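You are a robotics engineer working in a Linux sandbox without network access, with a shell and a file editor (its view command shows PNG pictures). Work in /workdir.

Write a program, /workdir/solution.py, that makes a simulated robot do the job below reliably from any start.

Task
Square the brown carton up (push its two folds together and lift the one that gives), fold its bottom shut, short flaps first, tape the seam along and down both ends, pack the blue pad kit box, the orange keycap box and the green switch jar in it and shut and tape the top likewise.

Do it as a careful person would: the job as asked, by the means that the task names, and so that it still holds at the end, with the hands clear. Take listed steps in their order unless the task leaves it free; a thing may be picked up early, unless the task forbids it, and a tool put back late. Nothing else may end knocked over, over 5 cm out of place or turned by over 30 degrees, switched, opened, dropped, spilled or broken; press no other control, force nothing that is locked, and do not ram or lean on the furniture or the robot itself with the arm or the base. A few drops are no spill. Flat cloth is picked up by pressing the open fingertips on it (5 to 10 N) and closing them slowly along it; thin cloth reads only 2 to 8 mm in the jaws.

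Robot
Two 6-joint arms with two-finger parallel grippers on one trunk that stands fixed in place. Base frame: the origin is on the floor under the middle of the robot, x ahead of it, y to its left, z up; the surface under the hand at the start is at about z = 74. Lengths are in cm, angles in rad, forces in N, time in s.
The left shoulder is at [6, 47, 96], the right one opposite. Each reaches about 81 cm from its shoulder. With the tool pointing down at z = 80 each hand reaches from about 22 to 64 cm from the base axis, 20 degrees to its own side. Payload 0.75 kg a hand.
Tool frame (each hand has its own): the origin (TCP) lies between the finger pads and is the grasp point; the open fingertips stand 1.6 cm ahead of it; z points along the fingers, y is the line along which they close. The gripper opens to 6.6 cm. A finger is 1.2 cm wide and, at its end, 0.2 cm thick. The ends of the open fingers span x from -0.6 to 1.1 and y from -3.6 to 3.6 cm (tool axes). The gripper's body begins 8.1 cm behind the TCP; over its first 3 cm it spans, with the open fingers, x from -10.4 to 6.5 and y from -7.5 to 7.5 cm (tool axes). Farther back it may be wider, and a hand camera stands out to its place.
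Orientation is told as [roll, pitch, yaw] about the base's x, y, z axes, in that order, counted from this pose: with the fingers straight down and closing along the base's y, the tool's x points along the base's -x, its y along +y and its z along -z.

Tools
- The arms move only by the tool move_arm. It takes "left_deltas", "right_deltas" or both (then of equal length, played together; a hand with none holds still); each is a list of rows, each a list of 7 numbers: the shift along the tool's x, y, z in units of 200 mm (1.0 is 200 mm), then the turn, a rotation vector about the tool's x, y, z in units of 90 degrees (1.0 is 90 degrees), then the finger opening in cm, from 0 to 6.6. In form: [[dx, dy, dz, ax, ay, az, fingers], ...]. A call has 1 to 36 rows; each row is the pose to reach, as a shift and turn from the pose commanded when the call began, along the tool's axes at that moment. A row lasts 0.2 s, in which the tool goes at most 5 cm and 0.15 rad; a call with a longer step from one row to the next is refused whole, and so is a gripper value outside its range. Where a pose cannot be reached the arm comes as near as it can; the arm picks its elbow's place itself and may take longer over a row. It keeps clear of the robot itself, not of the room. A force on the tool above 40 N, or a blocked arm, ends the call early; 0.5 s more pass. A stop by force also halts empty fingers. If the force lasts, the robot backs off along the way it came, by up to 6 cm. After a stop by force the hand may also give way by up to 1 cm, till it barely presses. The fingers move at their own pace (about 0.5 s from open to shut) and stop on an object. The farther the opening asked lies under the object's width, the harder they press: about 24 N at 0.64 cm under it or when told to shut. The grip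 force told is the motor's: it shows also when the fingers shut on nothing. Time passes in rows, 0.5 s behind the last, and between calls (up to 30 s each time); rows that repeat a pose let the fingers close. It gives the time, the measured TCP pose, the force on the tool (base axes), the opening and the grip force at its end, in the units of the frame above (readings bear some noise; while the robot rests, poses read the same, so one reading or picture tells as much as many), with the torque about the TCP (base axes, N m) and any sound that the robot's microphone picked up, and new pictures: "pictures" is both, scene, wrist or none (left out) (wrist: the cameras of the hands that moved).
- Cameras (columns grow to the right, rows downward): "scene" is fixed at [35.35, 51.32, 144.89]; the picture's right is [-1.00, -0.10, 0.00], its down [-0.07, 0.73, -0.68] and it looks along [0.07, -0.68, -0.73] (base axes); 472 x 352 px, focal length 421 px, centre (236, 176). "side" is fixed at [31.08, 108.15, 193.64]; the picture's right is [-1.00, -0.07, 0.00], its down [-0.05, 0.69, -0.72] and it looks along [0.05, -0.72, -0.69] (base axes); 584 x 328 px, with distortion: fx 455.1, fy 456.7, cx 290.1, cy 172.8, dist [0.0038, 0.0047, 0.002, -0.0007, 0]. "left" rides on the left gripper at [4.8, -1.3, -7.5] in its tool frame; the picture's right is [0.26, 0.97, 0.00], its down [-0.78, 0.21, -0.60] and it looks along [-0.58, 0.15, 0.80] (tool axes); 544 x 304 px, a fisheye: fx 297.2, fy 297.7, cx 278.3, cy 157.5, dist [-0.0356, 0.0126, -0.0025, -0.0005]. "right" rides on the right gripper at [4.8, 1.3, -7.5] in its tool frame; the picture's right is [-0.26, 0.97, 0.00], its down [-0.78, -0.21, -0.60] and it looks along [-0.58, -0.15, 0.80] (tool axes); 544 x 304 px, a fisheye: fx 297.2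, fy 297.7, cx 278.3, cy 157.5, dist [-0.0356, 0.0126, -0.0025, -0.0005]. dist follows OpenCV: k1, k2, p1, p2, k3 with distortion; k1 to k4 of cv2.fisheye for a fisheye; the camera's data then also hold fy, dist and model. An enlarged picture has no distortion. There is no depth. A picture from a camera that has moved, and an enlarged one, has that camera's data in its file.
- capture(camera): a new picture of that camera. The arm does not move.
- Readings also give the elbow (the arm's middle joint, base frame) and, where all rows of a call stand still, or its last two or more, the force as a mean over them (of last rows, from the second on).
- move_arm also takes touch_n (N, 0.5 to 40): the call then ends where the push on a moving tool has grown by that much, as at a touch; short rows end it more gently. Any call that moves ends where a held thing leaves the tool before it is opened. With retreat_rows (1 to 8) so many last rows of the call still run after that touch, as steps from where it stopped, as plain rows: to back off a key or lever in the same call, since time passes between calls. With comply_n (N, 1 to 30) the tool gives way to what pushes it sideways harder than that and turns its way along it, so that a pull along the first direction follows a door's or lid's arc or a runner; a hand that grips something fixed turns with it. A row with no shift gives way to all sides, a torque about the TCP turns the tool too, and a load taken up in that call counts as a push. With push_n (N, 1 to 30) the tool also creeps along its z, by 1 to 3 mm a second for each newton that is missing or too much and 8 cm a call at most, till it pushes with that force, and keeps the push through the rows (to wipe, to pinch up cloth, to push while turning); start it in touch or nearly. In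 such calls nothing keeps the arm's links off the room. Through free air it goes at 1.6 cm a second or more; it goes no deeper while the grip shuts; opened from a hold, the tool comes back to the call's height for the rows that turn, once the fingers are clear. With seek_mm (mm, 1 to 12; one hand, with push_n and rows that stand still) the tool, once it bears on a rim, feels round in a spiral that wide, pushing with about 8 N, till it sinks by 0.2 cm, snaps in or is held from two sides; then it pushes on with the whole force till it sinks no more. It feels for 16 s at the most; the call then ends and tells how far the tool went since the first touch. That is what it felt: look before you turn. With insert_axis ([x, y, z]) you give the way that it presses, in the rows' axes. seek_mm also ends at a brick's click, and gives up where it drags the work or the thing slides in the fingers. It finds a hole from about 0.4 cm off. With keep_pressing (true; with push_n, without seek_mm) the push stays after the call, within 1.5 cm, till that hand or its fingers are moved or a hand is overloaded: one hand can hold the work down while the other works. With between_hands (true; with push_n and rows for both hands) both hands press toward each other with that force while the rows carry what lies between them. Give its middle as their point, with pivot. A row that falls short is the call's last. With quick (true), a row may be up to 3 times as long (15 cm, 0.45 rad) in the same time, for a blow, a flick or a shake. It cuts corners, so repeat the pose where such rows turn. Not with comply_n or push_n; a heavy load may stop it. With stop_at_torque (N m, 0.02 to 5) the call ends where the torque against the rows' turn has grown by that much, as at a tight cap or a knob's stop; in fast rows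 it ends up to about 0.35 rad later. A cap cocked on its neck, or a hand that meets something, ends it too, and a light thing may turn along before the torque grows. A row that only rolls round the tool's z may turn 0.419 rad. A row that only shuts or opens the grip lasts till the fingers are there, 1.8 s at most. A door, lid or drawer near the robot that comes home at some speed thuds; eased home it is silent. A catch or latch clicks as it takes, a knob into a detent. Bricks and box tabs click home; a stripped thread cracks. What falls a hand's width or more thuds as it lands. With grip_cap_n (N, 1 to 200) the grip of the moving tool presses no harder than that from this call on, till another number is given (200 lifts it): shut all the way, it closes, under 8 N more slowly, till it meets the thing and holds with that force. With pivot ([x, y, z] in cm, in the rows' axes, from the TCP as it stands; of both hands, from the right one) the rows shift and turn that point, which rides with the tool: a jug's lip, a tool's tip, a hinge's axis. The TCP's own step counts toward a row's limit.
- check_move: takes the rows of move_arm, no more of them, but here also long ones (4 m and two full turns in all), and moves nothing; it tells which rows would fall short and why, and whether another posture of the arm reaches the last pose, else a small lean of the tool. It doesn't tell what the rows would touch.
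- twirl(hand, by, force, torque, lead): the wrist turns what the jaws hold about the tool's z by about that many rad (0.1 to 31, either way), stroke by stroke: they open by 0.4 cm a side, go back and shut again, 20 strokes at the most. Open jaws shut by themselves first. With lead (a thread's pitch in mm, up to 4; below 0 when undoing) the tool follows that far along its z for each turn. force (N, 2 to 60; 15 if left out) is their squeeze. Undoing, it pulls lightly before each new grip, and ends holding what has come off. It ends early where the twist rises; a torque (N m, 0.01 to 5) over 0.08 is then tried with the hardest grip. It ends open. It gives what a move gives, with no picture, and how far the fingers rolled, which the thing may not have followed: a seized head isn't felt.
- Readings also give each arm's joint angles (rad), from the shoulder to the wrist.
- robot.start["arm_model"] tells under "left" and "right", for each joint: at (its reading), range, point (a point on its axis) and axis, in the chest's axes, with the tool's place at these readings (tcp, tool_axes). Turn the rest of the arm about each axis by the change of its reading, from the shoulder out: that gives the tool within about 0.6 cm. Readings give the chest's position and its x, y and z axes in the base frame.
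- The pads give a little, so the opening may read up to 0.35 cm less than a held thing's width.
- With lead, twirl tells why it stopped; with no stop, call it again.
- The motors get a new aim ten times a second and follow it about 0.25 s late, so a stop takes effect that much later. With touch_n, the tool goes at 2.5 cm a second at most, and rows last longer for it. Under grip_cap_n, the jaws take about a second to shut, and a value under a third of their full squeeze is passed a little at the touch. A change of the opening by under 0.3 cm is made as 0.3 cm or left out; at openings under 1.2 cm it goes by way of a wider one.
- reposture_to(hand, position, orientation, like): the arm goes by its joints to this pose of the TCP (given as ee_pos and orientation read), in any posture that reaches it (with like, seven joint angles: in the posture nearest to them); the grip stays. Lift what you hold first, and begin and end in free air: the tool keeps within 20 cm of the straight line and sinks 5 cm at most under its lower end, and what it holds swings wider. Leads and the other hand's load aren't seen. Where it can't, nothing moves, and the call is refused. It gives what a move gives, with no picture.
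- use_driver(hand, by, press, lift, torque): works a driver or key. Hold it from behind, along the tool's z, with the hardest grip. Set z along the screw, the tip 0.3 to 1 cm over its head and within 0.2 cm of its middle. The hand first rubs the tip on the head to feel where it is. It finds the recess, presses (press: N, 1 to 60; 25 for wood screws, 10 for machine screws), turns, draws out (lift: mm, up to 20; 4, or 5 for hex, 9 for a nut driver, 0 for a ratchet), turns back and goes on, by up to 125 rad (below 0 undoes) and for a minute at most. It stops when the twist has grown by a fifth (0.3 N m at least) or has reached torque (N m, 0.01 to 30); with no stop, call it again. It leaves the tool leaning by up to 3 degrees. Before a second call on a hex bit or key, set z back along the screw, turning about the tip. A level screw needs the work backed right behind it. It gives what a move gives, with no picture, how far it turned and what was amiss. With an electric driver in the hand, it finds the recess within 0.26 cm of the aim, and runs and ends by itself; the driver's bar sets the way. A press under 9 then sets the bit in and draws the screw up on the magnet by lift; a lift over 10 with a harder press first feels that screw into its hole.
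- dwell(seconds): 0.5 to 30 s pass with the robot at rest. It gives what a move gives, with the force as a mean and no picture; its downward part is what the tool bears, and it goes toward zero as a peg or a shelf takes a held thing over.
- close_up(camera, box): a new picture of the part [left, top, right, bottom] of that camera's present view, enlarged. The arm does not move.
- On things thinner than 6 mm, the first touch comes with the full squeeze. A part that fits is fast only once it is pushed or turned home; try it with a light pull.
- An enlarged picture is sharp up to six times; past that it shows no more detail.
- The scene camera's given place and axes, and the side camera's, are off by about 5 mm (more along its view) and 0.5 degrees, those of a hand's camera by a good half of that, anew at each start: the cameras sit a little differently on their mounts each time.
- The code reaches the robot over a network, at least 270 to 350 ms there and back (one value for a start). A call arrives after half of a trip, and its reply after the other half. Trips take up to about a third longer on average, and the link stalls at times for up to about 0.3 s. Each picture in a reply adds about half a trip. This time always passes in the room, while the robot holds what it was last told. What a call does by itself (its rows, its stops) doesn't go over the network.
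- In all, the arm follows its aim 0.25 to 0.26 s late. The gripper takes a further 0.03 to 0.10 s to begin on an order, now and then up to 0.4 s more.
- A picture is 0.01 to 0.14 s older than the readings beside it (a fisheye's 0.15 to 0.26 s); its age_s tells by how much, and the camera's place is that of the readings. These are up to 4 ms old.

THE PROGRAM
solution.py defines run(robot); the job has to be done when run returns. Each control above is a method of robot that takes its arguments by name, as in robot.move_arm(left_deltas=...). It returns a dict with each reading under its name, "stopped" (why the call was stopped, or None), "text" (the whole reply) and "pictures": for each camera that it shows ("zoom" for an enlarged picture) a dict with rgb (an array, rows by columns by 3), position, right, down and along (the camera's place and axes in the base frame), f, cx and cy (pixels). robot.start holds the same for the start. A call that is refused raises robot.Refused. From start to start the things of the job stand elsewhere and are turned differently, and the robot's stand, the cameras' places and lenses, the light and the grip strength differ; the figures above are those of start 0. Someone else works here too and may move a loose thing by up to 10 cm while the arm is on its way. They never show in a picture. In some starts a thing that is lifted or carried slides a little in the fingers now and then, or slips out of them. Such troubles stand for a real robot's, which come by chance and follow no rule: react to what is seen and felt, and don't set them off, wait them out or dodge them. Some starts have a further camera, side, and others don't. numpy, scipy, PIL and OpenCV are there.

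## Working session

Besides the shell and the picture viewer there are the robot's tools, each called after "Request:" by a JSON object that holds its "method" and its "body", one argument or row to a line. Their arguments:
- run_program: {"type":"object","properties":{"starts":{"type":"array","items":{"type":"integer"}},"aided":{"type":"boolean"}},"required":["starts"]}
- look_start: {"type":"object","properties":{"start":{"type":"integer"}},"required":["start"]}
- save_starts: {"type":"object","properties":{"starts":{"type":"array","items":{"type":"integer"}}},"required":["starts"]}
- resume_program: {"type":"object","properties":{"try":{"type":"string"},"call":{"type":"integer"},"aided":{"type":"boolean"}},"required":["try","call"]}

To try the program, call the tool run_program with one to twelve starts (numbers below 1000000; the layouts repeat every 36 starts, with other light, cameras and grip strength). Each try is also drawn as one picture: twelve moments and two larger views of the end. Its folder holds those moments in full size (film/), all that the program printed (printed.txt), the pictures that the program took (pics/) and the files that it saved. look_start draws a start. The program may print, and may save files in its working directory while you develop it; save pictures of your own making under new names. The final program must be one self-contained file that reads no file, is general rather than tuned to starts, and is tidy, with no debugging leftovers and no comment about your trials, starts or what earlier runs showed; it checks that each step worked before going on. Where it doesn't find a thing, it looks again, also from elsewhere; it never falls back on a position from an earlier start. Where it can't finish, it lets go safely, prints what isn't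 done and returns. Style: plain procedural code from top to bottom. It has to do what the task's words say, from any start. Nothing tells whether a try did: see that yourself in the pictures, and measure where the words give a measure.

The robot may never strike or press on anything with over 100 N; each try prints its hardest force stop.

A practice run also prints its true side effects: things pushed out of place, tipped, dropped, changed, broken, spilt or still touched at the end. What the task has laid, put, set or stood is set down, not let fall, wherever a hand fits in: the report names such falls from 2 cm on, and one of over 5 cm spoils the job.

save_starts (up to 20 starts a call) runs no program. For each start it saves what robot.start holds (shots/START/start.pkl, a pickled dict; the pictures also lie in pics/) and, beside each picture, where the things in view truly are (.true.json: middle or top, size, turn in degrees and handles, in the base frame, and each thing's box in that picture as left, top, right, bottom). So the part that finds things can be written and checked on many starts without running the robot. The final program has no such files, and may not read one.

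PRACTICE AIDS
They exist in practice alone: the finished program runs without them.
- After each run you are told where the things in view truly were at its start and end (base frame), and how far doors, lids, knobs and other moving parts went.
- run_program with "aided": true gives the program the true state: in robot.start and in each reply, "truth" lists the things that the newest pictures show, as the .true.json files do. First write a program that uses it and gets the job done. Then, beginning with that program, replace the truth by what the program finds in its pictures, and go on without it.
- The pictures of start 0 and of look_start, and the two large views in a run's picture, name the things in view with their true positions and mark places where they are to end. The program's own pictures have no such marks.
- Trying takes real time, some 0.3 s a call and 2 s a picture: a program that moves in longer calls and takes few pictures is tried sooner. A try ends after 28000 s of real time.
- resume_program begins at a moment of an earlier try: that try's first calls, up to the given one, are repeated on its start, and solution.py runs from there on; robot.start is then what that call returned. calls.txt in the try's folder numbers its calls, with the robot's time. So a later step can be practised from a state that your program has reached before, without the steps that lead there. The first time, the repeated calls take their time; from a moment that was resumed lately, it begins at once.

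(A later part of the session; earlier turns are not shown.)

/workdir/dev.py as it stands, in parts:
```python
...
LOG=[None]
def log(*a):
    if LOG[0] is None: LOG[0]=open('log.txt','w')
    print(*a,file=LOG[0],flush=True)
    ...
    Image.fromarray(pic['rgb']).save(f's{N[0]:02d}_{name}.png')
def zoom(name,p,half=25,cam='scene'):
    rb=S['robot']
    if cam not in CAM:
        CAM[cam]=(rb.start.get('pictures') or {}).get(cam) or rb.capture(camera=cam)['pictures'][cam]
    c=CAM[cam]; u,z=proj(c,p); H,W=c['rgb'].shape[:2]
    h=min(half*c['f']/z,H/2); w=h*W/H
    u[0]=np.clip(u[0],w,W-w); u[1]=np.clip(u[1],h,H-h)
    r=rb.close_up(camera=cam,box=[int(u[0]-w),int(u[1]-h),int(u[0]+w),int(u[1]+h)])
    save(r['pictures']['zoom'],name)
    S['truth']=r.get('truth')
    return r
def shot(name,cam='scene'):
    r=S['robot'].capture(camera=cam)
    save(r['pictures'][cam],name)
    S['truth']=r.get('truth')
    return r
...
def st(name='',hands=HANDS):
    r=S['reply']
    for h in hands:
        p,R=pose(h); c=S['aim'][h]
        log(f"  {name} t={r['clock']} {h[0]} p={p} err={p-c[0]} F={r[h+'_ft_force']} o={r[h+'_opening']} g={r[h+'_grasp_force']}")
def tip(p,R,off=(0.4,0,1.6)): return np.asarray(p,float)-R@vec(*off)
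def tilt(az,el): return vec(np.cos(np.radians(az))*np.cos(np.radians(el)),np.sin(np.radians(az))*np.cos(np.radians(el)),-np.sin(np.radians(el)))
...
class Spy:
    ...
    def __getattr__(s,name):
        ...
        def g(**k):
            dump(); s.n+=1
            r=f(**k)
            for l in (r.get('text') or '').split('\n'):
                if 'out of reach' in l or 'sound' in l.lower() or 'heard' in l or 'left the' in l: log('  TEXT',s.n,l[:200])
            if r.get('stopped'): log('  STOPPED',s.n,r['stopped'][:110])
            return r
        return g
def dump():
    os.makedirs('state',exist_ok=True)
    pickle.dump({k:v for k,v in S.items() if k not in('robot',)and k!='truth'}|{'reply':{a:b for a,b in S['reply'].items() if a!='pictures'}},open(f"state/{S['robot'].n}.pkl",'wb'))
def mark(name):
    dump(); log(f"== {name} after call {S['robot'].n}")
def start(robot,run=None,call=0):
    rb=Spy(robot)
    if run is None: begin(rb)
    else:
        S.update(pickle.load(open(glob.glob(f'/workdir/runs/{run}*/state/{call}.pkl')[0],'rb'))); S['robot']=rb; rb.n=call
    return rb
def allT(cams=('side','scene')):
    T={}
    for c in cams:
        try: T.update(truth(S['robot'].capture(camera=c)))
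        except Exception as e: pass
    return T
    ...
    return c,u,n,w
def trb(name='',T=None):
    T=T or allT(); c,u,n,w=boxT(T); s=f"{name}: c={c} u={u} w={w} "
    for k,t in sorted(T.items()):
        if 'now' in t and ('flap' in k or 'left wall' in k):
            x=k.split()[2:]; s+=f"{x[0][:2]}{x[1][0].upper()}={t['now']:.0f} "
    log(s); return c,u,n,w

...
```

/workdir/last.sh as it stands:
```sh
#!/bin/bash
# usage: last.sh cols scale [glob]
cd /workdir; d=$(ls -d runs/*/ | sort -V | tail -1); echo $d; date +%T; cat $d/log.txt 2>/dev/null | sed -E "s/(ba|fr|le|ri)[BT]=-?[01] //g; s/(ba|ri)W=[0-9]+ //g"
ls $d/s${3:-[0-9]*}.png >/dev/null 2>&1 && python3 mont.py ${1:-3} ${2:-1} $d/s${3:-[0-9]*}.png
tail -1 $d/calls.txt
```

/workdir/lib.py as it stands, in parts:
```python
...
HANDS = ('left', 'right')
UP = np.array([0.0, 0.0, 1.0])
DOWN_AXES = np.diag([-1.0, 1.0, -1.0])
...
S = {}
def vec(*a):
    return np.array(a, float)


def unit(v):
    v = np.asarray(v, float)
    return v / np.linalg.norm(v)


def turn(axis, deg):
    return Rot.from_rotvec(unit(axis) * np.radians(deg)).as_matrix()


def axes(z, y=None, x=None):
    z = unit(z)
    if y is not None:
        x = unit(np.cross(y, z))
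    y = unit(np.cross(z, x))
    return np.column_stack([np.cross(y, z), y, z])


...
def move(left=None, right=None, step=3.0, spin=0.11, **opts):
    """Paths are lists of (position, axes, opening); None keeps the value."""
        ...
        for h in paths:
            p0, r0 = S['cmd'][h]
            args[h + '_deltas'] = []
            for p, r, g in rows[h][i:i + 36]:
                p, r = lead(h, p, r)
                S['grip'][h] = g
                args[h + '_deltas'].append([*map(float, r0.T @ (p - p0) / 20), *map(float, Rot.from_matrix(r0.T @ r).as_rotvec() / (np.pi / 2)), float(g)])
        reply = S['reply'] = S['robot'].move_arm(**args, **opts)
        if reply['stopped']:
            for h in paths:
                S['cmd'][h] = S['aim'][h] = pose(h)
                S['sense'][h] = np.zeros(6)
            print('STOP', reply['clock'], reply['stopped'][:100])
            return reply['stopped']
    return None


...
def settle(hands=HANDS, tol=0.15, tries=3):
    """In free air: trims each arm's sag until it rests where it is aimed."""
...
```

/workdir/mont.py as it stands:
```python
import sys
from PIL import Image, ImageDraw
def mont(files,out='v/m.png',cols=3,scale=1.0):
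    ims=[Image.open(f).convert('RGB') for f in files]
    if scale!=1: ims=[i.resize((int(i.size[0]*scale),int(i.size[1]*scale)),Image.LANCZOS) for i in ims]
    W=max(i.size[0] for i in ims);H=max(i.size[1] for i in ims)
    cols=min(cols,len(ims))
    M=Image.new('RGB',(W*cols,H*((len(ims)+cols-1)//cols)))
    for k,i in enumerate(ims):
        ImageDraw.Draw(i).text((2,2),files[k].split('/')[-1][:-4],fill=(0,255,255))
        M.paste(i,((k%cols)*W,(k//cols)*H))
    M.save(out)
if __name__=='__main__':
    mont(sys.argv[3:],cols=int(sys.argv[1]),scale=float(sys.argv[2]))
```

View /workdir/v/m.png

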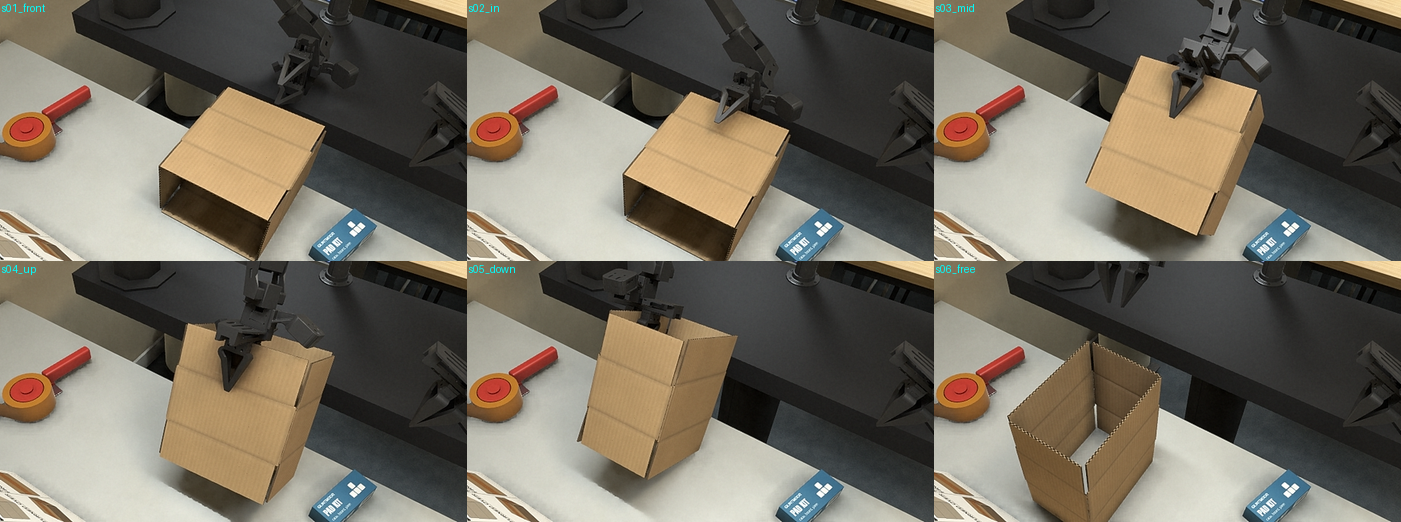

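```bash
cd /workdir
cat > solution.py <<'E'
import sys; sys.path.insert(0,'/workdir')
from dev import *
def run(robot):
    robot=start(robot,'016',69)
    Z=lambda n: zoom(n,(36,-2,90),22,'side')
    c,u,n,w=trb('start')
    move(left=(vec(35,32,100),axes(tilt(-60,60),x=(-1,0,0)),0))
    R=axes(w,x=u)
    edge=c+7.68*n-12.75*w
    move(right=[(vec(34,-14,100),DOWN_AXES,5),(edge-2*w+5*UP,R,5),(edge-2*w+1.5*UP,R),(edge+2*w,R)]); settle(['right']); st('front',['right'])
    move(right=(edge+8.6*w,R),step=1.5); st('in',['right']); c0=trb('in')[0]
    move(right=[(None,None,0)]*3); st('grip',['right']); trb('grip')
    p0=edge+8.6*w
    def carry(cn,M): return (cn+M@(p0-c0),M@R)
    goal=vec(36,-2,74+12.75)
    def mid(t,h):
        q=c0+(goal-c0)*t; q[2]=c0[2]+h; return q
    path=[carry(c0+2*UP,np.eye(3))]+[carry(mid(t,h),turn(UP,-92*t)@turn(-u,a)) for t,h,a in ((0,6,15),(.2,8.5,35),(.5,9,55),(.8,8.5,75),(1,7.5,90))]
    move(right=path,step=2); trb('up'); st('up',['right'])
    move(right=carry(goal-0.3*UP,turn(UP,-92)@turn(-u,90)),step=0.7); trb('down'); st('down',['right'])
    move(right=[(None,None,3)]*3)
    p,R=S['aim']['right']; move(right=(p+12*UP,R)); c,u,n,w=trb('free'); Z('free')
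    mark('standing')
    H=74+17.45
    for end,lean in ((1,10),(-1,30)):      # +u points to the robot
        inw=-end*u
        R=axes(vec(np.sin(np.radians(lean)),0.2,-np.cos(np.radians(lean))),x=(0,-1,0))
        P=lambda d,h:(tip(vec(c[0],c[1]+1,H+h)+(d-11)*inw,R),R,0)
        move(right=[P(-3,11),P(-3,5)]); move(right=[P(3.5,5),P(3.5,0)],step=1.5); trb('90'); Z('s90')
        move(right=[P(3.5,-3)]*6,step=1); st('over',['right']); trb('over'); Z('over')
        move(right=[P(3.5,11)]); c,u,n,w=trb('released')
    Z('shorts')
    mark('shorts')
E
```

```text
(no output)
```

Request:
{"method": "resume_program", "body": {
  "try": "016_start6",
  "call": 69,
  "aided": true
}}

```text
start 6: the program ran to its end; ended at 186 s after 50 calls; force stops 0; side effects: carton back bottom is still touched; picture: runs/019_start6/film.png
truly, at the start (base frame, cm): brown carton middle [47.3, -4.0, 74.2], turned -90.0 degrees; blue pad kit box middle [37.4, 24.0, 75.9], turned 142.0 degrees; brown carton inside top [42.8, -4.0, 81.8], turned -90.0 degrees; orange keycap box middle [49.8, 21.0, 75.3], turned -90.0 degrees; green switch jar middle [60.3, 19.0, 76.2], turned -90.0 degrees; brown carton front bottom flap middle [38.4, -4.0, 74.2], turned to 0.0 degrees (shut 90.0, open 0.0); brown carton left bottom flap middle [38.8, -0.5, 74.8], turned to 0.0 degrees (shut 90.0, open 0.0); brown carton back bottom flap middle [38.4, -19.0, 75.1], turned to 0.0 degrees (shut 90.0, open 0.0); brown carton left wall middle [47.3, -0.5, 74.8], turned to 2.0 degrees (shut 90.0, open 0.0); brown carton right bottom flap middle [38.8, -22.5, 74.4], turned to -0.0 degrees (shut 90.0, open 0.0); brown carton back wall middle [47.3, -19.0, 75.1], turned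 to 178.0 degrees (shut 90.0, open 0.0); brown carton right wall middle [47.3, -22.5, 74.4], turned to 2.0 degrees (shut 90.0, open 0.0); brown carton left top flap middle [55.8, -0.5, 74.8], turned to 0.0 degrees (shut 90.0, open 0.0); brown carton front top flap middle [56.2, -4.0, 74.2], turned to 0.0 degrees (shut 90.0, open 0.0); brown carton back top flap middle [56.2, -19.0, 75.1], turned to 0.0 degrees (shut 90.0, open 0.0); green plug middle [48.4, 48.5, 74.5], turned -90.0 degrees
truly, at the end (base frame, cm): brown carton middle [53.8, -4.0, 85.5], turned -32.0 degrees; blue pad kit box middle [37.8, 27.7, 75.9], turned 165.0 degrees; brown carton inside top [47.3, -1.1, 90.9], turned -32.0 degrees; orange keycap box middle [50.8, 28.2, 75.3], turned -91.0 degrees; green switch jar middle [61.5, 19.5, 76.3], turned -89.0 degrees; brown carton back bottom flap middle [37.2, 4.3, 89.3], turned to -29.1 degrees (shut 90.0, open 0.0); brown carton back wall middle [44.3, 8.0, 86.2], turned to 56.4 degrees (shut 90.0, open 0.0); brown carton left bottom flap middle [36.9, 0.5, 79.0], turned to 0.2 degrees (shut 90.0, open 0.0); brown carton left wall middle [43.3, 5.6, 77.0], turned to 123.6 degrees (shut 90.0, open 0.0); brown carton front bottom flap middle [47.0, -9.4, 87.7], turned to 0.0 degrees (shut 90.0, open 0.0); brown carton back top flap middle [51.0, 13.5, 84.1], turned to -1.3 degrees (shut 90.0, open 0.0); brown carton right bottom flap middle [48.4, -6.7, 96.8], turned to 0.0 degrees (shut 90.0, open 0.0); brown carton right wall middle [54.8, -1.6, 94.7], turned to 123.6 degrees (shut 90.0, open 0.0); brown carton left top flap middle [49.8, 10.8, 75.1], turned to 3.0 degrees (shut 90.0, open 0.0); brown carton front top flap middle [60.4, 1.5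, 83.4], turned to 1.3 degrees (shut 90.0, open 0.0); brown carton right top flap middle [61.2, 3.6, 92.7], turned to -0.7 degrees (shut 90.0, open 0.0)
truly, parts that move: brown carton front bottom flap turns from 90 (shut) to 0 (open) degrees: 0 at the start, 0 to 0 on the way, 0 at the end; brown carton left bottom flap turns from 90 (shut) to 0 (open) degrees: 0 at the start, 0 to 0.2 on the way, 0.2 at the end; brown carton back bottom flap turns from 90 (shut) to 0 (open) degrees: 0 at the start, -43.9 to 1.6 on the way, -29.1 at the end; brown carton left wall turns from 90 (shut) to 0 (open) degrees: 2 at the start, 2 to 135 on the way, 123.6 at the end; brown carton right bottom flap turns from 90 (shut) to 0 (open) degrees: -0 at the start, -0 to -0 on the way, 0 at the end; brown carton back wall turns from 90 (shut) to 0 (open) degrees: 178 at the start, 45 to 178 on the way, 56.4 at the end; brown carton right wall turns from 90 (shut) to 0 (open) degrees: 2 at the start, 2 to 135 on the way, 123.6 at the end; brown carton left top flap turns from 90 (shut) to 0 (open) degrees: 0 at the start, 0 to 5.8 on the way, 3 at the end
```

```bash
cd /workdir && ./last.sh 3 0.8 | cut -c1-250
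```

```text
runs/019_start6/
18:37:24
start: c=[38.4   4.4  81.88] u=[ 0.03 -1.    0.  ] w=[ 1.    0.03 -0.  ] leW=92 
  front t=139.4 r p=[27.68  4.13 89.59] err=[0.03 0.05 0.03] F=[-0.2, 1.3, -0.9] o=5.02 g=0.1
  in t=141.3 r p=[34.13  4.37 90.07] err=[-0.12  0.09  0.51] F=[-2.7, -9.3, 4.2] o=5.02 g=0.0
in: c=[39.3   4.4  81.88] u=[ 0.03 -1.    0.  ] w=[ 1.    0.03 -0.  ] leW=92 
  grip t=143.8 r p=[34.14  4.46 89.98] err=[-0.11  0.18  0.42] F=[-0.8, -3.9, 1.8] o=0.27 g=29.1
grip: c=[39.18  4.75 82.28] u=[ 0.03 -1.   -0.02] w=[ 1.    0.03 -0.01] leW=91 
  LIMIT right ['far'] [39.1   2.37 99.54] [ 1.25  0.98  0.45 -0.91  1.69 -0.07] 60.1
  TEXT 83 right hand out of reach, approached as far as the arm can: row 12 (row 12: the arm is stretched; short by 1.1 cm and 0.105 rad)
up: c=[38.01  2.74 90.61] u=[-0.44 -0.9  -0.04] w=[ 0.68 -0.31 -0.67] leW=90 
  up t=148.0 r p=[38.92  1.75 99.38] err=[ 2.93 11.43  4.95] F=[-1.7, -3.9, -2.6] o=0.27 g=29.0
down: c=[39.94  1.78 87.6 ] u=[-0.43 -0.9   0.  ] w=[ 0.67 -0.32 -0.67] frT=7 leW=89 
  down t=150.8 r p=[40.96  0.95 96.87] err=[ 4.97 10.63  5.37] F=[5.3, 18.1, 4.3] o=0.27 g=29.1
  TEXT 90 right hand out of reach, approached as far as the arm can: row 2 (row 2: the arm is stretched; short by 2.9 cm and 0.0 rad)
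free: c=[38.36  2.61 88.22] u=[-0.42 -0.91  0.  ] w=[ 0.66 -0.31 -0.68] leW=89 
== standing after call 94
90: c=[52.24 -6.04 89.68] u=[ 0.37 -0.32  0.87] w=[ 0.89  0.38 -0.24] baB=-33 baT=-2 leT=5 leW=117 
  over t=168.3 r p=[43.87 -1.33 87.63] err=[ 8.94  1.8  -2.44] F=[-0.6, -0.7, 9.0] o=0.27 g=29.3
over: c=[55.22 -5.87 88.83] u=[ 0.36 -0.34  0.87] w=[ 0.84  0.52 -0.15] baB=-44 baT=-3 leT=6 leW=120 
released: c=[41.86 -4.53 90.4 ] u=[ 0.41 -0.26  0.88] w=[ 0.91  0.19 -0.37] baB=-24 leT=3 leW=100 
90: c=[58.82  0.05 87.6 ] u=[ 0.49 -0.43  0.76] w=[ 0.66  0.75 -0.  ] baB=-41 leW=131 
  over t=181.5 r p=[48.01  1.92 83.75] err=[10.04  3.43  0.44] F=[-8.1, -5.6, 17.0] o=0.42 g=29.5
over: c=[60.72 -0.19 87.42] u=[ 0.52 -0.48  0.71] w=[ 0.68  0.73 -0.  ] baB=-40 frT=3 leW=135 
released: c=[50.72  1.54 89.84] u=[ 0.52 -0.33  0.79] w=[ 0.76  0.61 -0.24] baB=-29 leT=3 leW=124 
== shorts after call 119
119 186.1 s close_up
```

View /workdir/v/m.png

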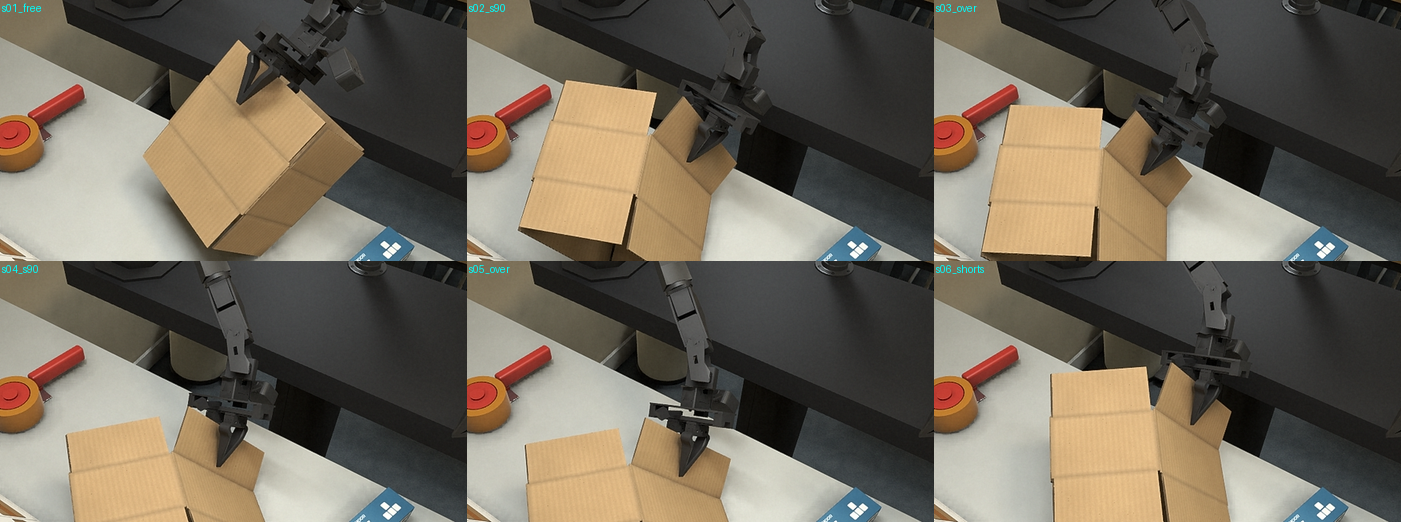

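```bash
cd /workdir && python3 - <<'E'
s=open('lib.py').read()
s=s.replace("""        if reply['stopped']:
            for h in paths:""","""        if reply['stopped'] or 'out of reach' in reply['text']:
            for h in paths:""").replace("""            print('STOP', reply['clock'], reply['stopped'][:100])
            return reply['stopped']""","""            return reply['stopped'] or 'out of reach'""")
open('lib.py','w').write(s)
s=open('dev.py').read()
s=s.replace("d>59.8","d>59.0")
s=s.replace("def allT(","DRY=[]\ndef allT(").replace("def trb(name='',T=None):\n","def trb(name='',T=None,dry=None):\n    if DRY:\n        if dry is not None: DRY[0]=(vec(*dry[0]),unit(dry[1]),np.cross(unit(dry[1]),unit(dry[2])),unit(dry[2]))\n        log('--',name); return DRY[0]\n")
s=s.replace("def zoom(name,p,half=25,cam='scene'):\n","def zoom(name,p,half=25,cam='scene'):\n    if DRY: return {}\n").replace("def shot(name,cam='scene'):\n","def shot(name,cam='scene'):\n    if DRY: return {}\n")
s=s.replace("def dump():\n","def dump():\n    if DRY: return\n")
open('dev.py','w').write(s)
open('dry.py','w').write('''import sys,os; sys.path.insert(0,'/workdir'); os.chdir('/tmp')
import dev; from dev import *
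dev.DRY.append(None); dev.LOG[0]=sys.stdout
class Fake:
    Refused=Exception; start={}
    def __getattr__(s,name):
        def f(**k):
            r=dict(S['reply']); r['stopped']=None; r['text']=''; r['truth']=[]
            for h in HANDS:
                p,R=S['aim'][h]; r[h+'_ee_pos']=list(p); r[h+'_orientation']=list(Rot.from_matrix(R@DOWN_AXES.T).as_euler('xyz'))
            return r
        return f
dev.st=lambda *a,**k:None
import solution; solution.st=dev.st
solution.run(Fake())
''')
s=open('solution.py').read()
s=s.replace("trb('start')","trb('start',dry=((38.4,4.4,81.9),(.03,-1,0),(1,.03,0)))").replace("c,u,n,w=trb('free')","c,u,n,w=trb('free',dry=((36,-2,86.7),(-1,0,0),(0,0,-1)))")
s=s.replace("((0,6,15),(.2,8.5,35),(.5,9,55),(.8,8.5,75),(1,7.5,90))","((.3,6,15),(.7,8,35),(1,8.5,55),(1,8.3,75),(1,7.5,90))")
open('solution.py','w').write(s)
E
python3 dry.py
```

```text
-- start
-- in
-- grip
  LIMIT right [1, 'far'] [35.86  3.36 96.39] [ 1.36  1.2   0.37 -1.3   1.81  0.06] 60.4
  LIMIT right [1, 4, 'far'] [36.8   0.27 97.95] [ 1.25  1.19  0.21 -1.07  2.16  0.16] 65.2
  LIMIT right [4, 'far'] [37.18 -0.97 98.57] [ 1.2   1.16  0.21 -0.94  2.27  0.27] 66.5
  LIMIT right ['far'] [35.97 -7.13 97.2 ] [ 1.01  0.92  0.45 -0.26  2.13  0.92] 60.1
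-- up
-- down
-- free
== standing after call 77
-- 90
-- over
-- released
  LIMIT right ['far'] [ 49.18  -0.92 103.88] [ 0.9   0.73  0.62 -0.28  1.31 -0.72] 59.2
-- 90
-- over
-- released
== shorts after call 85
```

```bash
cd /workdir && python3 - <<'E'
s=open('solution.py').read()
a=s.index("    def mid("); b=s.index("    move(right=path,step=2)")
s=s[:a]+"""    via=vec(34,-10,0)
    path=[carry(c0+2*UP,np.eye(3))]+[carry(vec(*(c0+(via-c0)*t)[:2],c0[2]+h),turn(-u,a)) for t,h,a in ((.4,6,15),(.8,8,35),(1,8.5,55),(1,8.3,75),(1,7.5,90))]
    path+=[carry(vec(*(via+(goal-via)*t)[:2],c0[2]+7.5),turn(UP,-92*t)@turn(-u,90)) for t in (.33,.66,1)]
"""+s[b:]
s=s.replace("P(-3,11)","P(-3,10)").replace("(-1,30)","(-1,33)")
open('solution.py','w').write(s)
E
python3 dry.py
```

```text
-- start
-- in
-- grip
-- up
-- down
-- free
== standing after call 77
-- 90
-- over
-- released
-- 90
-- over
-- released
== shorts after call 85
```

Request:
{"method": "resume_program", "body": {
  "try": "016_start6",
  "call": 69,
  "aided": true
}}

```text
start 6: the program ran to its end; ended at 191 s after 50 calls; force stops 0; side effects: none; picture: runs/020_start6/film.png
truly, at the start (base frame, cm): brown carton middle [47.3, -4.0, 74.2], turned -90.0 degrees; blue pad kit box middle [37.4, 24.0, 75.9], turned 142.0 degrees; brown carton inside top [42.8, -4.0, 81.8], turned -90.0 degrees; orange keycap box middle [49.8, 21.0, 75.3], turned -90.0 degrees; green switch jar middle [60.3, 19.0, 76.2], turned -90.0 degrees; brown carton front bottom flap middle [38.4, -4.0, 74.2], turned to 0.0 degrees (shut 90.0, open 0.0); brown carton left bottom flap middle [38.8, -0.5, 74.8], turned to 0.0 degrees (shut 90.0, open 0.0); brown carton back bottom flap middle [38.4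, -19.0, 75.1], turned to 0.0 degrees (shut 90.0, open 0.0); brown carton left wall middle [47.3, -0.5, 74.8], turned to 2.0 degrees (shut 90.0, open 0.0); brown carton right bottom flap middle [38.8, -22.5, 74.4], turned to -0.0 degrees (shut 90.0, open 0.0); brown carton back wall middle [47.3, -19.0, 75.1], turned to 178.0 degrees (shut 90.0, open 0.0); brown carton right wall middle [47.3, -22.5, 74.4], turned to 2.0 degrees (shut 90.0, open 0.0); brown carton left top flap middle [55.8, -0.5, 74.8], turned to 0.0 degrees (shut 90.0, open 0.0); brown carton front top flap middle [56.2, -4.0, 74.2], turned to 0.0 degrees (shut 90.0, open 0.0); brown carton back top flap middle [56.2, -19.0, 75.1], turned to 0.0 degrees (shut 90.0, open 0.0); green plug middle [48.4, 48.5, 74.5], turned -90.0 degrees
truly, at the end (base frame, cm): brown carton middle [47.3, 6.2, 86.6], turned 177.0 degrees; blue pad kit box middle [37.8, 27.7, 75.9], turned 165.0 degrees; brown carton inside top [46.8, -1.4, 91.1], turned 177.0 degrees; orange keycap box middle [50.8, 28.2, 75.3], turned -91.0 degrees; green switch jar middle [60.3, 19.0, 76.2], turned -90.0 degrees; brown carton front bottom flap middle [47.3, 6.3, 95.5], turned to -1.1 degrees (shut 90.0, open 0.0); brown carton left bottom flap middle [55.2, -1.8, 94.2], turned to 41.0 degrees (shut 90.0, open 0.0); brown carton back bottom flap middle [45.7, -9.0, 95.5], turned to 0.3 degrees (shut 90.0, open 0.0); brown carton right bottom flap middle [35.3, -0.7, 95.1], turned to 0.3 degrees (shut 90.0, open 0.0); brown carton back wall middle [45.7, -9.0, 86.6], turned to 92.6 degrees (shut 90.0, open 0.0); brown carton left wall middle [57.6, -2.1, 86.6], turned to 87.4 degrees (shut 90.0, open 0.0); brown carton right wall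 middle [35.3, -0.7, 86.6], turned to 87.4 degrees (shut 90.0, open 0.0); brown carton front top flap middle [47.3, 6.2, 77.8], turned to 1.2 degrees (shut 90.0, open 0.0); brown carton left top flap middle [57.6, -2.1, 78.2], turned to 1.0 degrees (shut 90.0, open 0.0); brown carton back top flap middle [45.7, -9.1, 77.8], turned to -0.6 degrees (shut 90.0, open 0.0); brown carton right top flap middle [35.3, -0.7, 78.2], turned to 0.1 degrees (shut 90.0, open 0.0)
truly, parts that move: brown carton front bottom flap turns from 90 (shut) to 0 (open) degrees: 0 at the start, -1.1 to 0 on the way, -1.1 at the end; brown carton left bottom flap turns from 90 (shut) to 0 (open) degrees: 0 at the start, 0 to 41.3 on the way, 41 at the end; brown carton back bottom flap turns from 90 (shut) to 0 (open) degrees: 0 at the start, 0 to 0.3 on the way, 0.3 at the end; brown carton left wall turns from 90 (shut) to 0 (open) degrees: 2 at the start, 2 to 92.2 on the way, 87.4 at the end; brown carton right bottom flap turns from 90 (shut) to 0 (open) degrees: -0 at the start, -0 to 2 on the way, 0.3 at the end; brown carton back wall turns from 90 (shut) to 0 (open) degrees: 178 at the start, 87.8 to 178 on the way, 92.6 at the end; brown carton right wall turns from 90 (shut) to 0 (open) degrees: 2 at the start, 2 to 92.2 on the way, 87.4 at the end; brown carton left top flap turns from 90 (shut) to 0 (open) degrees: 0 at the start, 0 to 1.3 on the way, 1 at the end
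```

```bash
cd /workdir && ./last.sh 3 0.8 | cut -c1-250
```

```text
runs/020_start6/
18:41:38
start: c=[38.4   4.4  81.88] u=[ 0.03 -1.    0.  ] w=[ 1.    0.03 -0.  ] leW=92 
  front t=139.4 r p=[27.84  4.12 89.84] err=[0.19 0.04 0.28] F=[-0.1, 0.9, 2.2] o=5.02 g=0.2
  in t=141.2 r p=[34.23  4.31 90.07] err=[-0.02  0.03  0.51] F=[-1.8, -10.3, 3.8] o=5.02 g=0.1
in: c=[39.4   4.5  81.88] u=[ 0.03 -1.    0.  ] w=[ 1.    0.03 -0.  ] leW=92 
  grip t=143.8 r p=[34.27  4.42 89.97] err=[0.02 0.14 0.41] F=[-1.1, -3.9, 1.1] o=0.27 g=29.2
grip: c=[39.38  4.75 82.28] u=[ 0.03 -1.   -0.02] w=[ 1.    0.03 -0.01] leW=91 
up: c=[36.02 -1.78 89.  ] u=[-1.    0.01  0.01] w=[-0.01 -0.   -1.  ] leW=89 
  up t=152.5 r p=[35.76 -9.61 94.28] err=[-0.13  0.07 -0.25] F=[6.6, 8.3, -1.6] o=0.27 g=29.0
down: c=[36.02 -1.68 86.7 ] u=[-1.    0.01  0.  ] w=[-0. -0. -1.] leW=89 
  down t=155.6 r p=[35.77 -9.53 92.04] err=[-0.12  0.15  0.44] F=[1.4, 1.8, 4.9] o=0.27 g=28.5
free: c=[36.12 -1.48 86.6 ] u=[-1.    0.01  0.  ] w=[-0. -0. -1.] leW=89 
== standing after call 94
90: c=[41.65 -1.68 86.6 ] u=[-1.    0.02  0.  ] w=[-0. -0. -1.] leW=85 riB=2 
  over t=173.1 r p=[28.15  0.23 91.52] err=[-0.19  0.56  1.45] F=[-0.2, 2.6, 13.3] o=0.0 g=22.5
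over: c=[41.75 -1.48 86.6 ] u=[-1.    0.02  0.  ] w=[-0. -0. -1.] frT=2 leW=85 riB=2 
released: c=[41.75 -1.68 86.6 ] u=[-1.    0.02  0.  ] w=[-0. -0. -1.] leW=85 riB=2 
  LIMIT right ['far'] [ 48.96  -0.76 103.11] [ 0.9   0.76  0.59 -0.25  1.33 -0.72] 59.4
  TEXT 107 right hand out of reach, approached as far as the arm can: row 9 (row 9: the arm is stretched; short by 1.7 cm and 0.017 rad)
  LIMIT right ['far'] [ 52.33  -1.17 102.21] [ 0.86  0.8   0.56 -0.28  1.25 -0.74] 59.6
90: c=[46.84 -1.37 86.6 ] u=[-1.    0.06  0.  ] w=[-0. -0. -1.] leB=41 leW=87 
  over t=186.5 r p=[47.8   0.46 90.62] err=[-0.55  1.21  0.79] F=[0.9, 1.5, 8.7] o=0.0 g=22.9
over: c=[46.84 -1.37 86.68] u=[-1.    0.06  0.  ] w=[-0.   -0.01 -1.  ] leB=41 leW=87 
released: c=[46.84 -1.47 86.6 ] u=[-1.    0.06  0.  ] w=[-0. -0. -1.] leB=41 leW=87 
== shorts after call 119
119 191.2 s close_up
```

View /workdir/v/m.png

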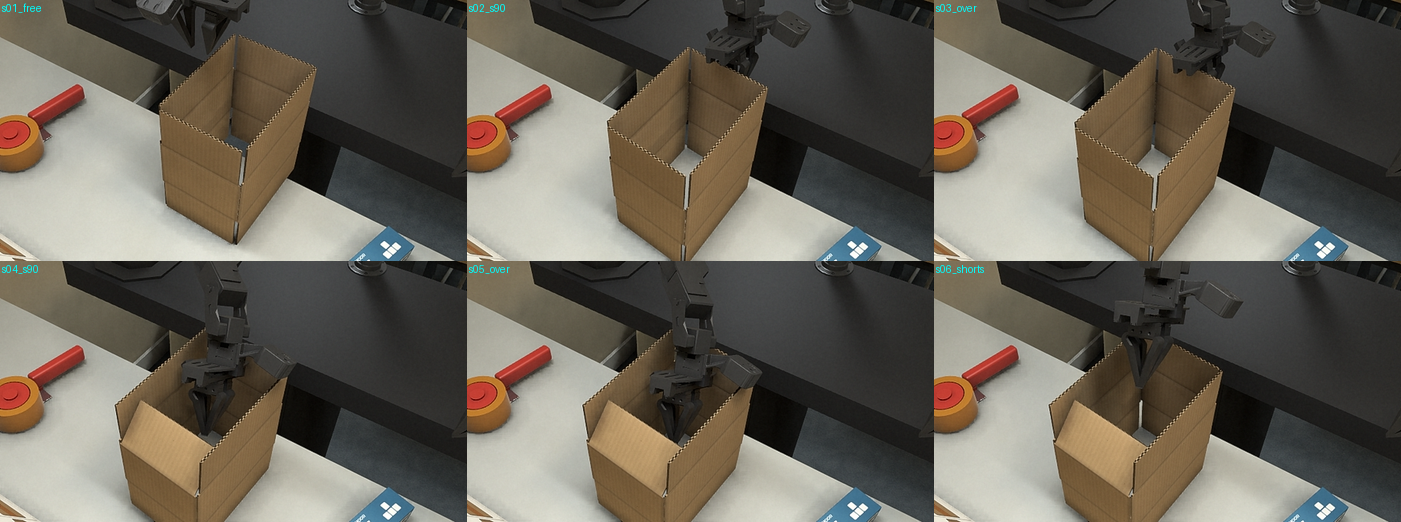

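```bash
cd /workdir
cat > solution.py <<'E'
import sys; sys.path.insert(0,'/workdir')
from dev import *
def lean(f,fwd,left):
    """tool z, pointing down, forward and left by these angles"""
    return unit(np.tan(np.radians(fwd))*f+np.tan(np.radians(left))*np.cross(UP,f)-UP)
def run(robot):
    robot=start(robot,'020',94)
    Z=lambda n: zoom(n,(36,-2,92),22,'side')
    c,u,n,w=trb('start',dry=((36.1,-1.5,86.6),(-1,0,0),(0,0,-1)))
    f=-u; l=np.cross(UP,f); rim=91.65
    P=lambda a,b,h: vec(c[0],c[1],rim+h)+a*f+b*l
    R=axes(lean(f,5,0),y=l)
    move(right=[(P(5,-7.7,11),R,5),(P(5,-7.7,6),R)]); move(right=[(None,None,0)]*3); trb('pinch')
    RL=axes(lean(f,0,-18),x=l)
    L=lambda d,h:(tip(P(d-11,1,h),RL),RL,0)
    move(left=[L(-3,11),L(-3,5)]); settle(['left']); Z('a')
    move(left=[L(3.5,5)],step=1.5); trb('sweep')
    for h in (2,0,-1.5,-3):
        move(left=[L(3.5,h)],step=1); trb(f'down {h}'); st('',['left'])
        move(left=[L(3.5,6)]); trb('  released')
    Z('near done')
    move(left=[L(3.5,11)])
    R2=axes(lean(f,10,0),y=l)
    move(left=[(P(-6,7.7,12),R2,5),(P(-6,7.7,6),R2)]); move(left=[(None,None,0)]*3); trb('pinch')
    move(right=[(None,None,3)]*2+[(P(5,-7.7,11.5),R)])
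    Ra=axes(lean(f,22,35),x=-l); Rb=axes(lean(f,20,15),x=-l)
    G=lambda d,h,R:(tip(P(11-d,-1,h),R),R,0)
    move(right=[G(3,10,Ra),G(-3,9.5,Ra),G(-3,5,Ra)]); settle(['right']); Z('b')
    move(right=[G(3.5,5,Ra)],step=1.5); trb('sweep')
    move(right=[G(3.5,4,Rb),G(3.5,-1.5,Rb)],step=1); trb('down'); st('',['right']); Z('down')
    move(right=[G(3.5,10,Rb)]); trb('released'); Z('rel')
    mark('shorts')
E
python3 dry.py | grep LIMIT
```

```text
(no output)
```

Request:
{"method": "resume_program", "body": {
  "try": "020_start6",
  "call": 94,
  "aided": true
}}

```text
start 6: the program ran to its end; ended at 230 s after 60 calls; force stops 0; side effects: none; picture: runs/021_start6/film.png
truly, at the start (base frame, cm): brown carton middle [47.3, -4.0, 74.2], turned -90.0 degrees; blue pad kit box middle [37.4, 24.0, 75.9], turned 142.0 degrees; brown carton inside top [42.8, -4.0, 81.8], turned -90.0 degrees; orange keycap box middle [49.8, 21.0, 75.3], turned -90.0 degrees; green switch jar middle [60.3, 19.0, 76.2], turned -90.0 degrees; brown carton front bottom flap middle [38.4, -4.0, 74.2], turned to 0.0 degrees (shut 90.0, open 0.0); brown carton left bottom flap middle [38.8, -0.5, 74.8], turned to 0.0 degrees (shut 90.0, open 0.0); brown carton back bottom flap middle [38.4, -19.0, 75.1], turned to 0.0 degrees (shut 90.0, open 0.0); brown carton left wall middle [47.3, -0.5, 74.8], turned to 2.0 degrees (shut 90.0, open 0.0); brown carton right bottom flap middle [38.8, -22.5, 74.4], turned to -0.0 degrees (shut 90.0, open 0.0); brown carton back wall middle [47.3, -19.0, 75.1], turned to 178.0 degrees (shut 90.0, open 0.0); brown carton right wall middle [47.3, -22.5, 74.4], turned to 2.0 degrees (shut 90.0, open 0.0); brown carton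 left top flap middle [55.8, -0.5, 74.8], turned to 0.0 degrees (shut 90.0, open 0.0); brown carton front top flap middle [56.2, -4.0, 74.2], turned to 0.0 degrees (shut 90.0, open 0.0); brown carton back top flap middle [56.2, -19.0, 75.1], turned to 0.0 degrees (shut 90.0, open 0.0); green plug middle [48.4, 48.5, 74.5], turned -90.0 degrees
truly, at the end (base frame, cm): brown carton middle [43.4, 5.7, 86.6], turned 178.0 degrees; blue pad kit box middle [37.8, 27.7, 75.9], turned 165.0 degrees; brown carton inside top [43.2, -2.0, 91.1], turned 178.0 degrees; orange keycap box middle [50.8, 28.2, 75.3], turned -91.0 degrees; green switch jar middle [60.3, 19.0, 76.2], turned -90.0 degrees; brown carton right bottom flap middle [31.2, -1.5, 95.1], turned to 1.5 degrees (shut 90.0, open 0.0); brown carton right wall middle [31.0, -1.5, 86.6], turned to 82.7 degrees (shut 90.0, open 0.0); brown carton front bottom flap middle [43.4, 5.7, 95.5], turned to 0.0 degrees (shut 90.0, open 0.0); brown carton back bottom flap middle [41.0, -9.5, 95.5], turned to 0.3 degrees (shut 90.0, open 0.0); brown carton right top flap middle [31.1, -1.5, 78.2], turned to -0.0 degrees (shut 90.0, open 0.0); brown carton back wall middle [41.0, -9.5, 86.6], turned to 97.3 degrees (shut 90.0, open 0.0); brown carton front top flap middle [43.4, 5.7, 77.8], turned to -0.4 degrees (shut 90.0, open 0.0); brown carton left bottom flap middle [53.4, -2.3, 95.1], turned to -0.0 degrees (shut 90.0, open 0.0); brown carton left wall middle [53.4, -2.3, 86.6], turned to 82.7 degrees (shut 90.0, open 0.0); brown carton back top flap middle [41.0, -9.4, 77.8], turned to 1.1 degrees (shut 90.0, open 0.0); brown carton left top flap middle [53.3, -2.3, 78.2], turned to 1.3 degrees (shut 90.0, open 0.0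)
truly, parts that move: brown carton front bottom flap turns from 90 (shut) to 0 (open) degrees: 0 at the start, 0 to 0 on the way, 0 at the end; brown carton left bottom flap turns from 90 (shut) to 0 (open) degrees: 0 at the start, 0 to 0 on the way, -0 at the end; brown carton back bottom flap turns from 90 (shut) to 0 (open) degrees: 0 at the start, 0 to 0.3 on the way, 0.3 at the end; brown carton left wall turns from 90 (shut) to 0 (open) degrees: 2 at the start, 2 to 92.2 on the way, 82.7 at the end; brown carton right bottom flap turns from 90 (shut) to 0 (open) degrees: -0 at the start, -0 to 4.9 on the way, 1.5 at the end; brown carton back wall turns from 90 (shut) to 0 (open) degrees: 178 at the start, 87.8 to 178 on the way, 97.3 at the end; brown carton right wall turns from 90 (shut) to 0 (open) degrees: 2 at the start, 2 to 92.2 on the way, 82.7 at the end; brown carton left top flap turns from 90 (shut) to 0 (open) degrees: 0 at the start, 0 to 1.3 on the way, 1.3 at the end
```

```bash
cd /workdir && ./last.sh 3 0.8 | cut -c1-250
```

```text
runs/021_start6/
18:45:19
start: c=[36.12 -1.48 86.6 ] u=[-1.    0.01  0.  ] w=[-0. -0. -1.] leW=89 
pinch: c=[36.12 -1.48 86.6 ] u=[-1.    0.01  0.  ] w=[-0. -0. -1.] 
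sweep: c=[41.67 -1.78 86.6 ] u=[-1.    0.03  0.  ] w=[-0. -0. -1.] leW=83 riB=2 
down 2: c=[42.67 -1.88 86.6 ] u=[-1.    0.03  0.  ] w=[-0. -0. -1.] leW=83 riB=3 
   t=180.5 l p=[28.67 -0.24 95.38] err=[0.04 0.05 0.08] F=[0.5, -0.4, 3.3] o=0.0 g=22.6
  released: c=[42.67 -1.88 86.6 ] u=[-1.    0.03  0.  ] w=[-0. -0. -1.] leW=83 
down 0: c=[43.07 -1.88 86.6 ] u=[-1.    0.03  0.  ] w=[-0. -0. -1.] leW=83 riB=2 
   t=185.6 l p=[28.76 -0.24 93.23] err=[ 0.13  0.05 -0.07] F=[0.7, -0.8, 3.7] o=0.0 g=22.9
  released: c=[43.17 -1.88 86.6 ] u=[-1.    0.03  0.  ] w=[-0. -0. -1.] leW=83 riB=2 
down -1.5: c=[43.17 -2.08 86.6 ] u=[-1.    0.03  0.  ] w=[-0. -0. -1.] leW=83 riB=3 
   t=191.1 l p=[28.96 -0.53 92.39] err=[ 0.33 -0.24  0.59] F=[1.7, -4.3, 11.4] o=0.0 g=23.1
  released: c=[43.17 -1.98 86.6 ] u=[-1.    0.03  0.  ] w=[-0. -0. -1.] leW=83 
down -3: c=[43.17 -2.28 86.6 ] u=[-1.    0.03  0.  ] w=[-0. -0. -1.] baT=3 frT=-2 leW=83 riB=5 
   t=197.2 l p=[29.34 -0.75 92.38] err=[ 0.71 -0.46  2.08] F=[1.7, -1.9, 19.7] o=0.0 g=22.4
  released: c=[43.17 -1.98 86.6 ] u=[-1.    0.03  0.  ] w=[-0. -0. -1.] leW=83 riB=2 
pinch: c=[43.17 -1.98 86.6 ] u=[-1.    0.03  0.  ] w=[-0. -0. -1.] leW=83 riB=2 
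sweep: c=[43.17 -1.98 86.6 ] u=[-1.    0.03  0.  ] w=[-0. -0. -1.] leW=83 riB=2 
down: c=[43.17 -1.98 86.6 ] u=[-1.    0.03  0.  ] w=[-0. -0. -1.] leW=83 riB=2 
   t=225.3 r p=[ 33.69 -28.2   93.9 ] err=[ -9.36 -25.65   2.2 ] F=[0.9, 0.1, 3.1] o=0.0 g=22.1
released: c=[43.17 -1.98 86.6 ] u=[-1.    0.03  0.  ] w=[-0. -0. -1.] leW=83 riB=2 
== shorts after call 154
154 229.8 s close_up
```

View /workdir/v/m.png

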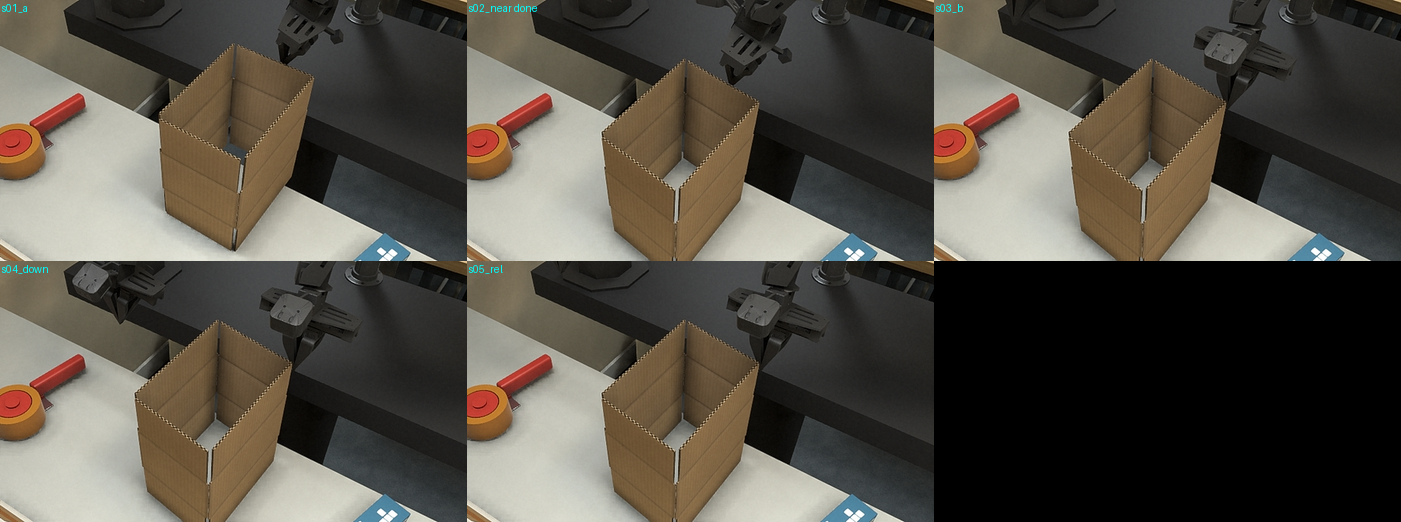

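```bash
cd /workdir && python3 - <<'E'
s=open('dev.py').read()
s=s.replace("""            dump(); s.n+=1
            r=f(**k)
""","""            s.n+=1
            r=f(**k)
            if name in('move_arm','reposture_to') and 'cmd' in S: S['reply']=r
            if 'cmd' in S: dump()
""")
open('dev.py','w').write(s)
E
cp runs/020*/state/93.pkl runs/020_start6/state/94.pkl; python3 dry.py | grep LIMIT
```

```text
(no output)
```

Request:
{"method": "resume_program", "body": {
  "try": "020_start6",
  "call": 94,
  "aided": true
}}

```text
start 6: the program ran to its end; ended at 227 s after 60 calls; force stops 0; side effects: carton front bottom is still touched; picture: runs/022_start6/film.png
truly, at the start (base frame, cm): brown carton middle [47.3, -4.0, 74.2], turned -90.0 degrees; blue pad kit box middle [37.4, 24.0, 75.9], turned 142.0 degrees; brown carton inside top [42.8, -4.0, 81.8], turned -90.0 degrees; orange keycap box middle [49.8, 21.0, 75.3], turned -90.0 degrees; green switch jar middle [60.3, 19.0, 76.2], turned -90.0 degrees; brown carton front bottom flap middle [38.4, -4.0, 74.2], turned to 0.0 degrees (shut 90.0, open 0.0); brown carton left bottom flap middle [38.8, -0.5, 74.8], turned to 0.0 degrees (shut 90.0, open 0.0); brown carton back bottom flap middle [38.4, -19.0, 75.1], turned to 0.0 degrees (shut 90.0, open 0.0); brown carton left wall middle [47.3, -0.5, 74.8], turned to 2.0 degrees (shut 90.0, open 0.0); brown carton right bottom flap middle [38.8, -22.5, 74.4], turned to -0.0 degrees (shut 90.0, open 0.0); brown carton back wall middle [47.3, -19.0, 75.1], turned to 178.0 degrees (shut 90.0, open 0.0); brown carton right wall middle [47.3, -22.5, 74.4], turned to 2.0 degrees (shut 90.0, open 0.0); brown carton left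 top flap middle [55.8, -0.5, 74.8], turned to 0.0 degrees (shut 90.0, open 0.0); brown carton front top flap middle [56.2, -4.0, 74.2], turned to 0.0 degrees (shut 90.0, open 0.0); brown carton back top flap middle [56.2, -19.0, 75.1], turned to 0.0 degrees (shut 90.0, open 0.0); green plug middle [48.4, 48.5, 74.5], turned -90.0 degrees
truly, at the end (base frame, cm): brown carton middle [39.1, 5.6, 86.6], turned -179.0 degrees; blue pad kit box middle [37.8, 27.7, 75.9], turned 165.0 degrees; brown carton inside top [39.2, -2.1, 91.1], turned -179.0 degrees; orange keycap box middle [50.8, 28.2, 75.3], turned -91.0 degrees; green switch jar middle [60.3, 19.0, 76.2], turned -90.0 degrees; brown carton right bottom flap middle [25.9, -1.9, 95.2], turned to -0.5 degrees (shut 90.0, open 0.0); brown carton left bottom flap middle [48.2, -1.7, 95.2], turned to 1.3 degrees (shut 90.0, open 0.0); brown carton front bottom flap middle [39.1, 5.6, 95.5], turned to -0.6 degrees (shut 90.0, open 0.0); brown carton back bottom flap middle [35.1, -9.3, 95.6], turned to -1.3 degrees (shut 90.0, open 0.0); brown carton right wall middle [25.9, -2.0, 86.7], turned to 73.7 degrees (shut 90.0, open 0.0); brown carton left wall middle [48.3, -1.7, 86.7], turned to 73.7 degrees (shut 90.0, open 0.0); brown carton back wall middle [35.1, -9.2, 86.7], turned to 106.3 degrees (shut 90.0, open 0.0); brown carton right top flap middle [25.9, -2.0, 78.2], turned to -0.0 degrees (shut 90.0, open 0.0); brown carton front top flap middle [39.1, 5.5, 77.8], turned to 0.6 degrees (shut 90.0, open 0.0); brown carton left top flap middle [48.4, -1.8, 78.2], turned to -1.4 degrees (shut 90.0, open 0.0); brown carton back top flap middle [35.1, -9.3, 77.8], turned to -0.5 degrees (shut 90.0, open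 0.0)
truly, parts that move: brown carton front bottom flap turns from 90 (shut) to 0 (open) degrees: 0 at the start, -5.4 to 0.7 on the way, -0.6 at the end; brown carton left bottom flap turns from 90 (shut) to 0 (open) degrees: 0 at the start, 0 to 13.6 on the way, 1.3 at the end; brown carton back bottom flap turns from 90 (shut) to 0 (open) degrees: 0 at the start, -1.6 to 0.3 on the way, -1.3 at the end; brown carton left wall turns from 90 (shut) to 0 (open) degrees: 2 at the start, 2 to 89.3 on the way, 73.7 at the end; brown carton right bottom flap turns from 90 (shut) to 0 (open) degrees: -0 at the start, -0.5 to 5.9 on the way, -0.5 at the end; brown carton back wall turns from 90 (shut) to 0 (open) degrees: 178 at the start, 90.7 to 178 on the way, 106.3 at the end; brown carton right wall turns from 90 (shut) to 0 (open) degrees: 2 at the start, 2 to 89.3 on the way, 73.7 at the end; brown carton left top flap turns from 90 (shut) to 0 (open) degrees: 0 at the start, -2.8 to 1.3 on the way, -1.4 at the end
```

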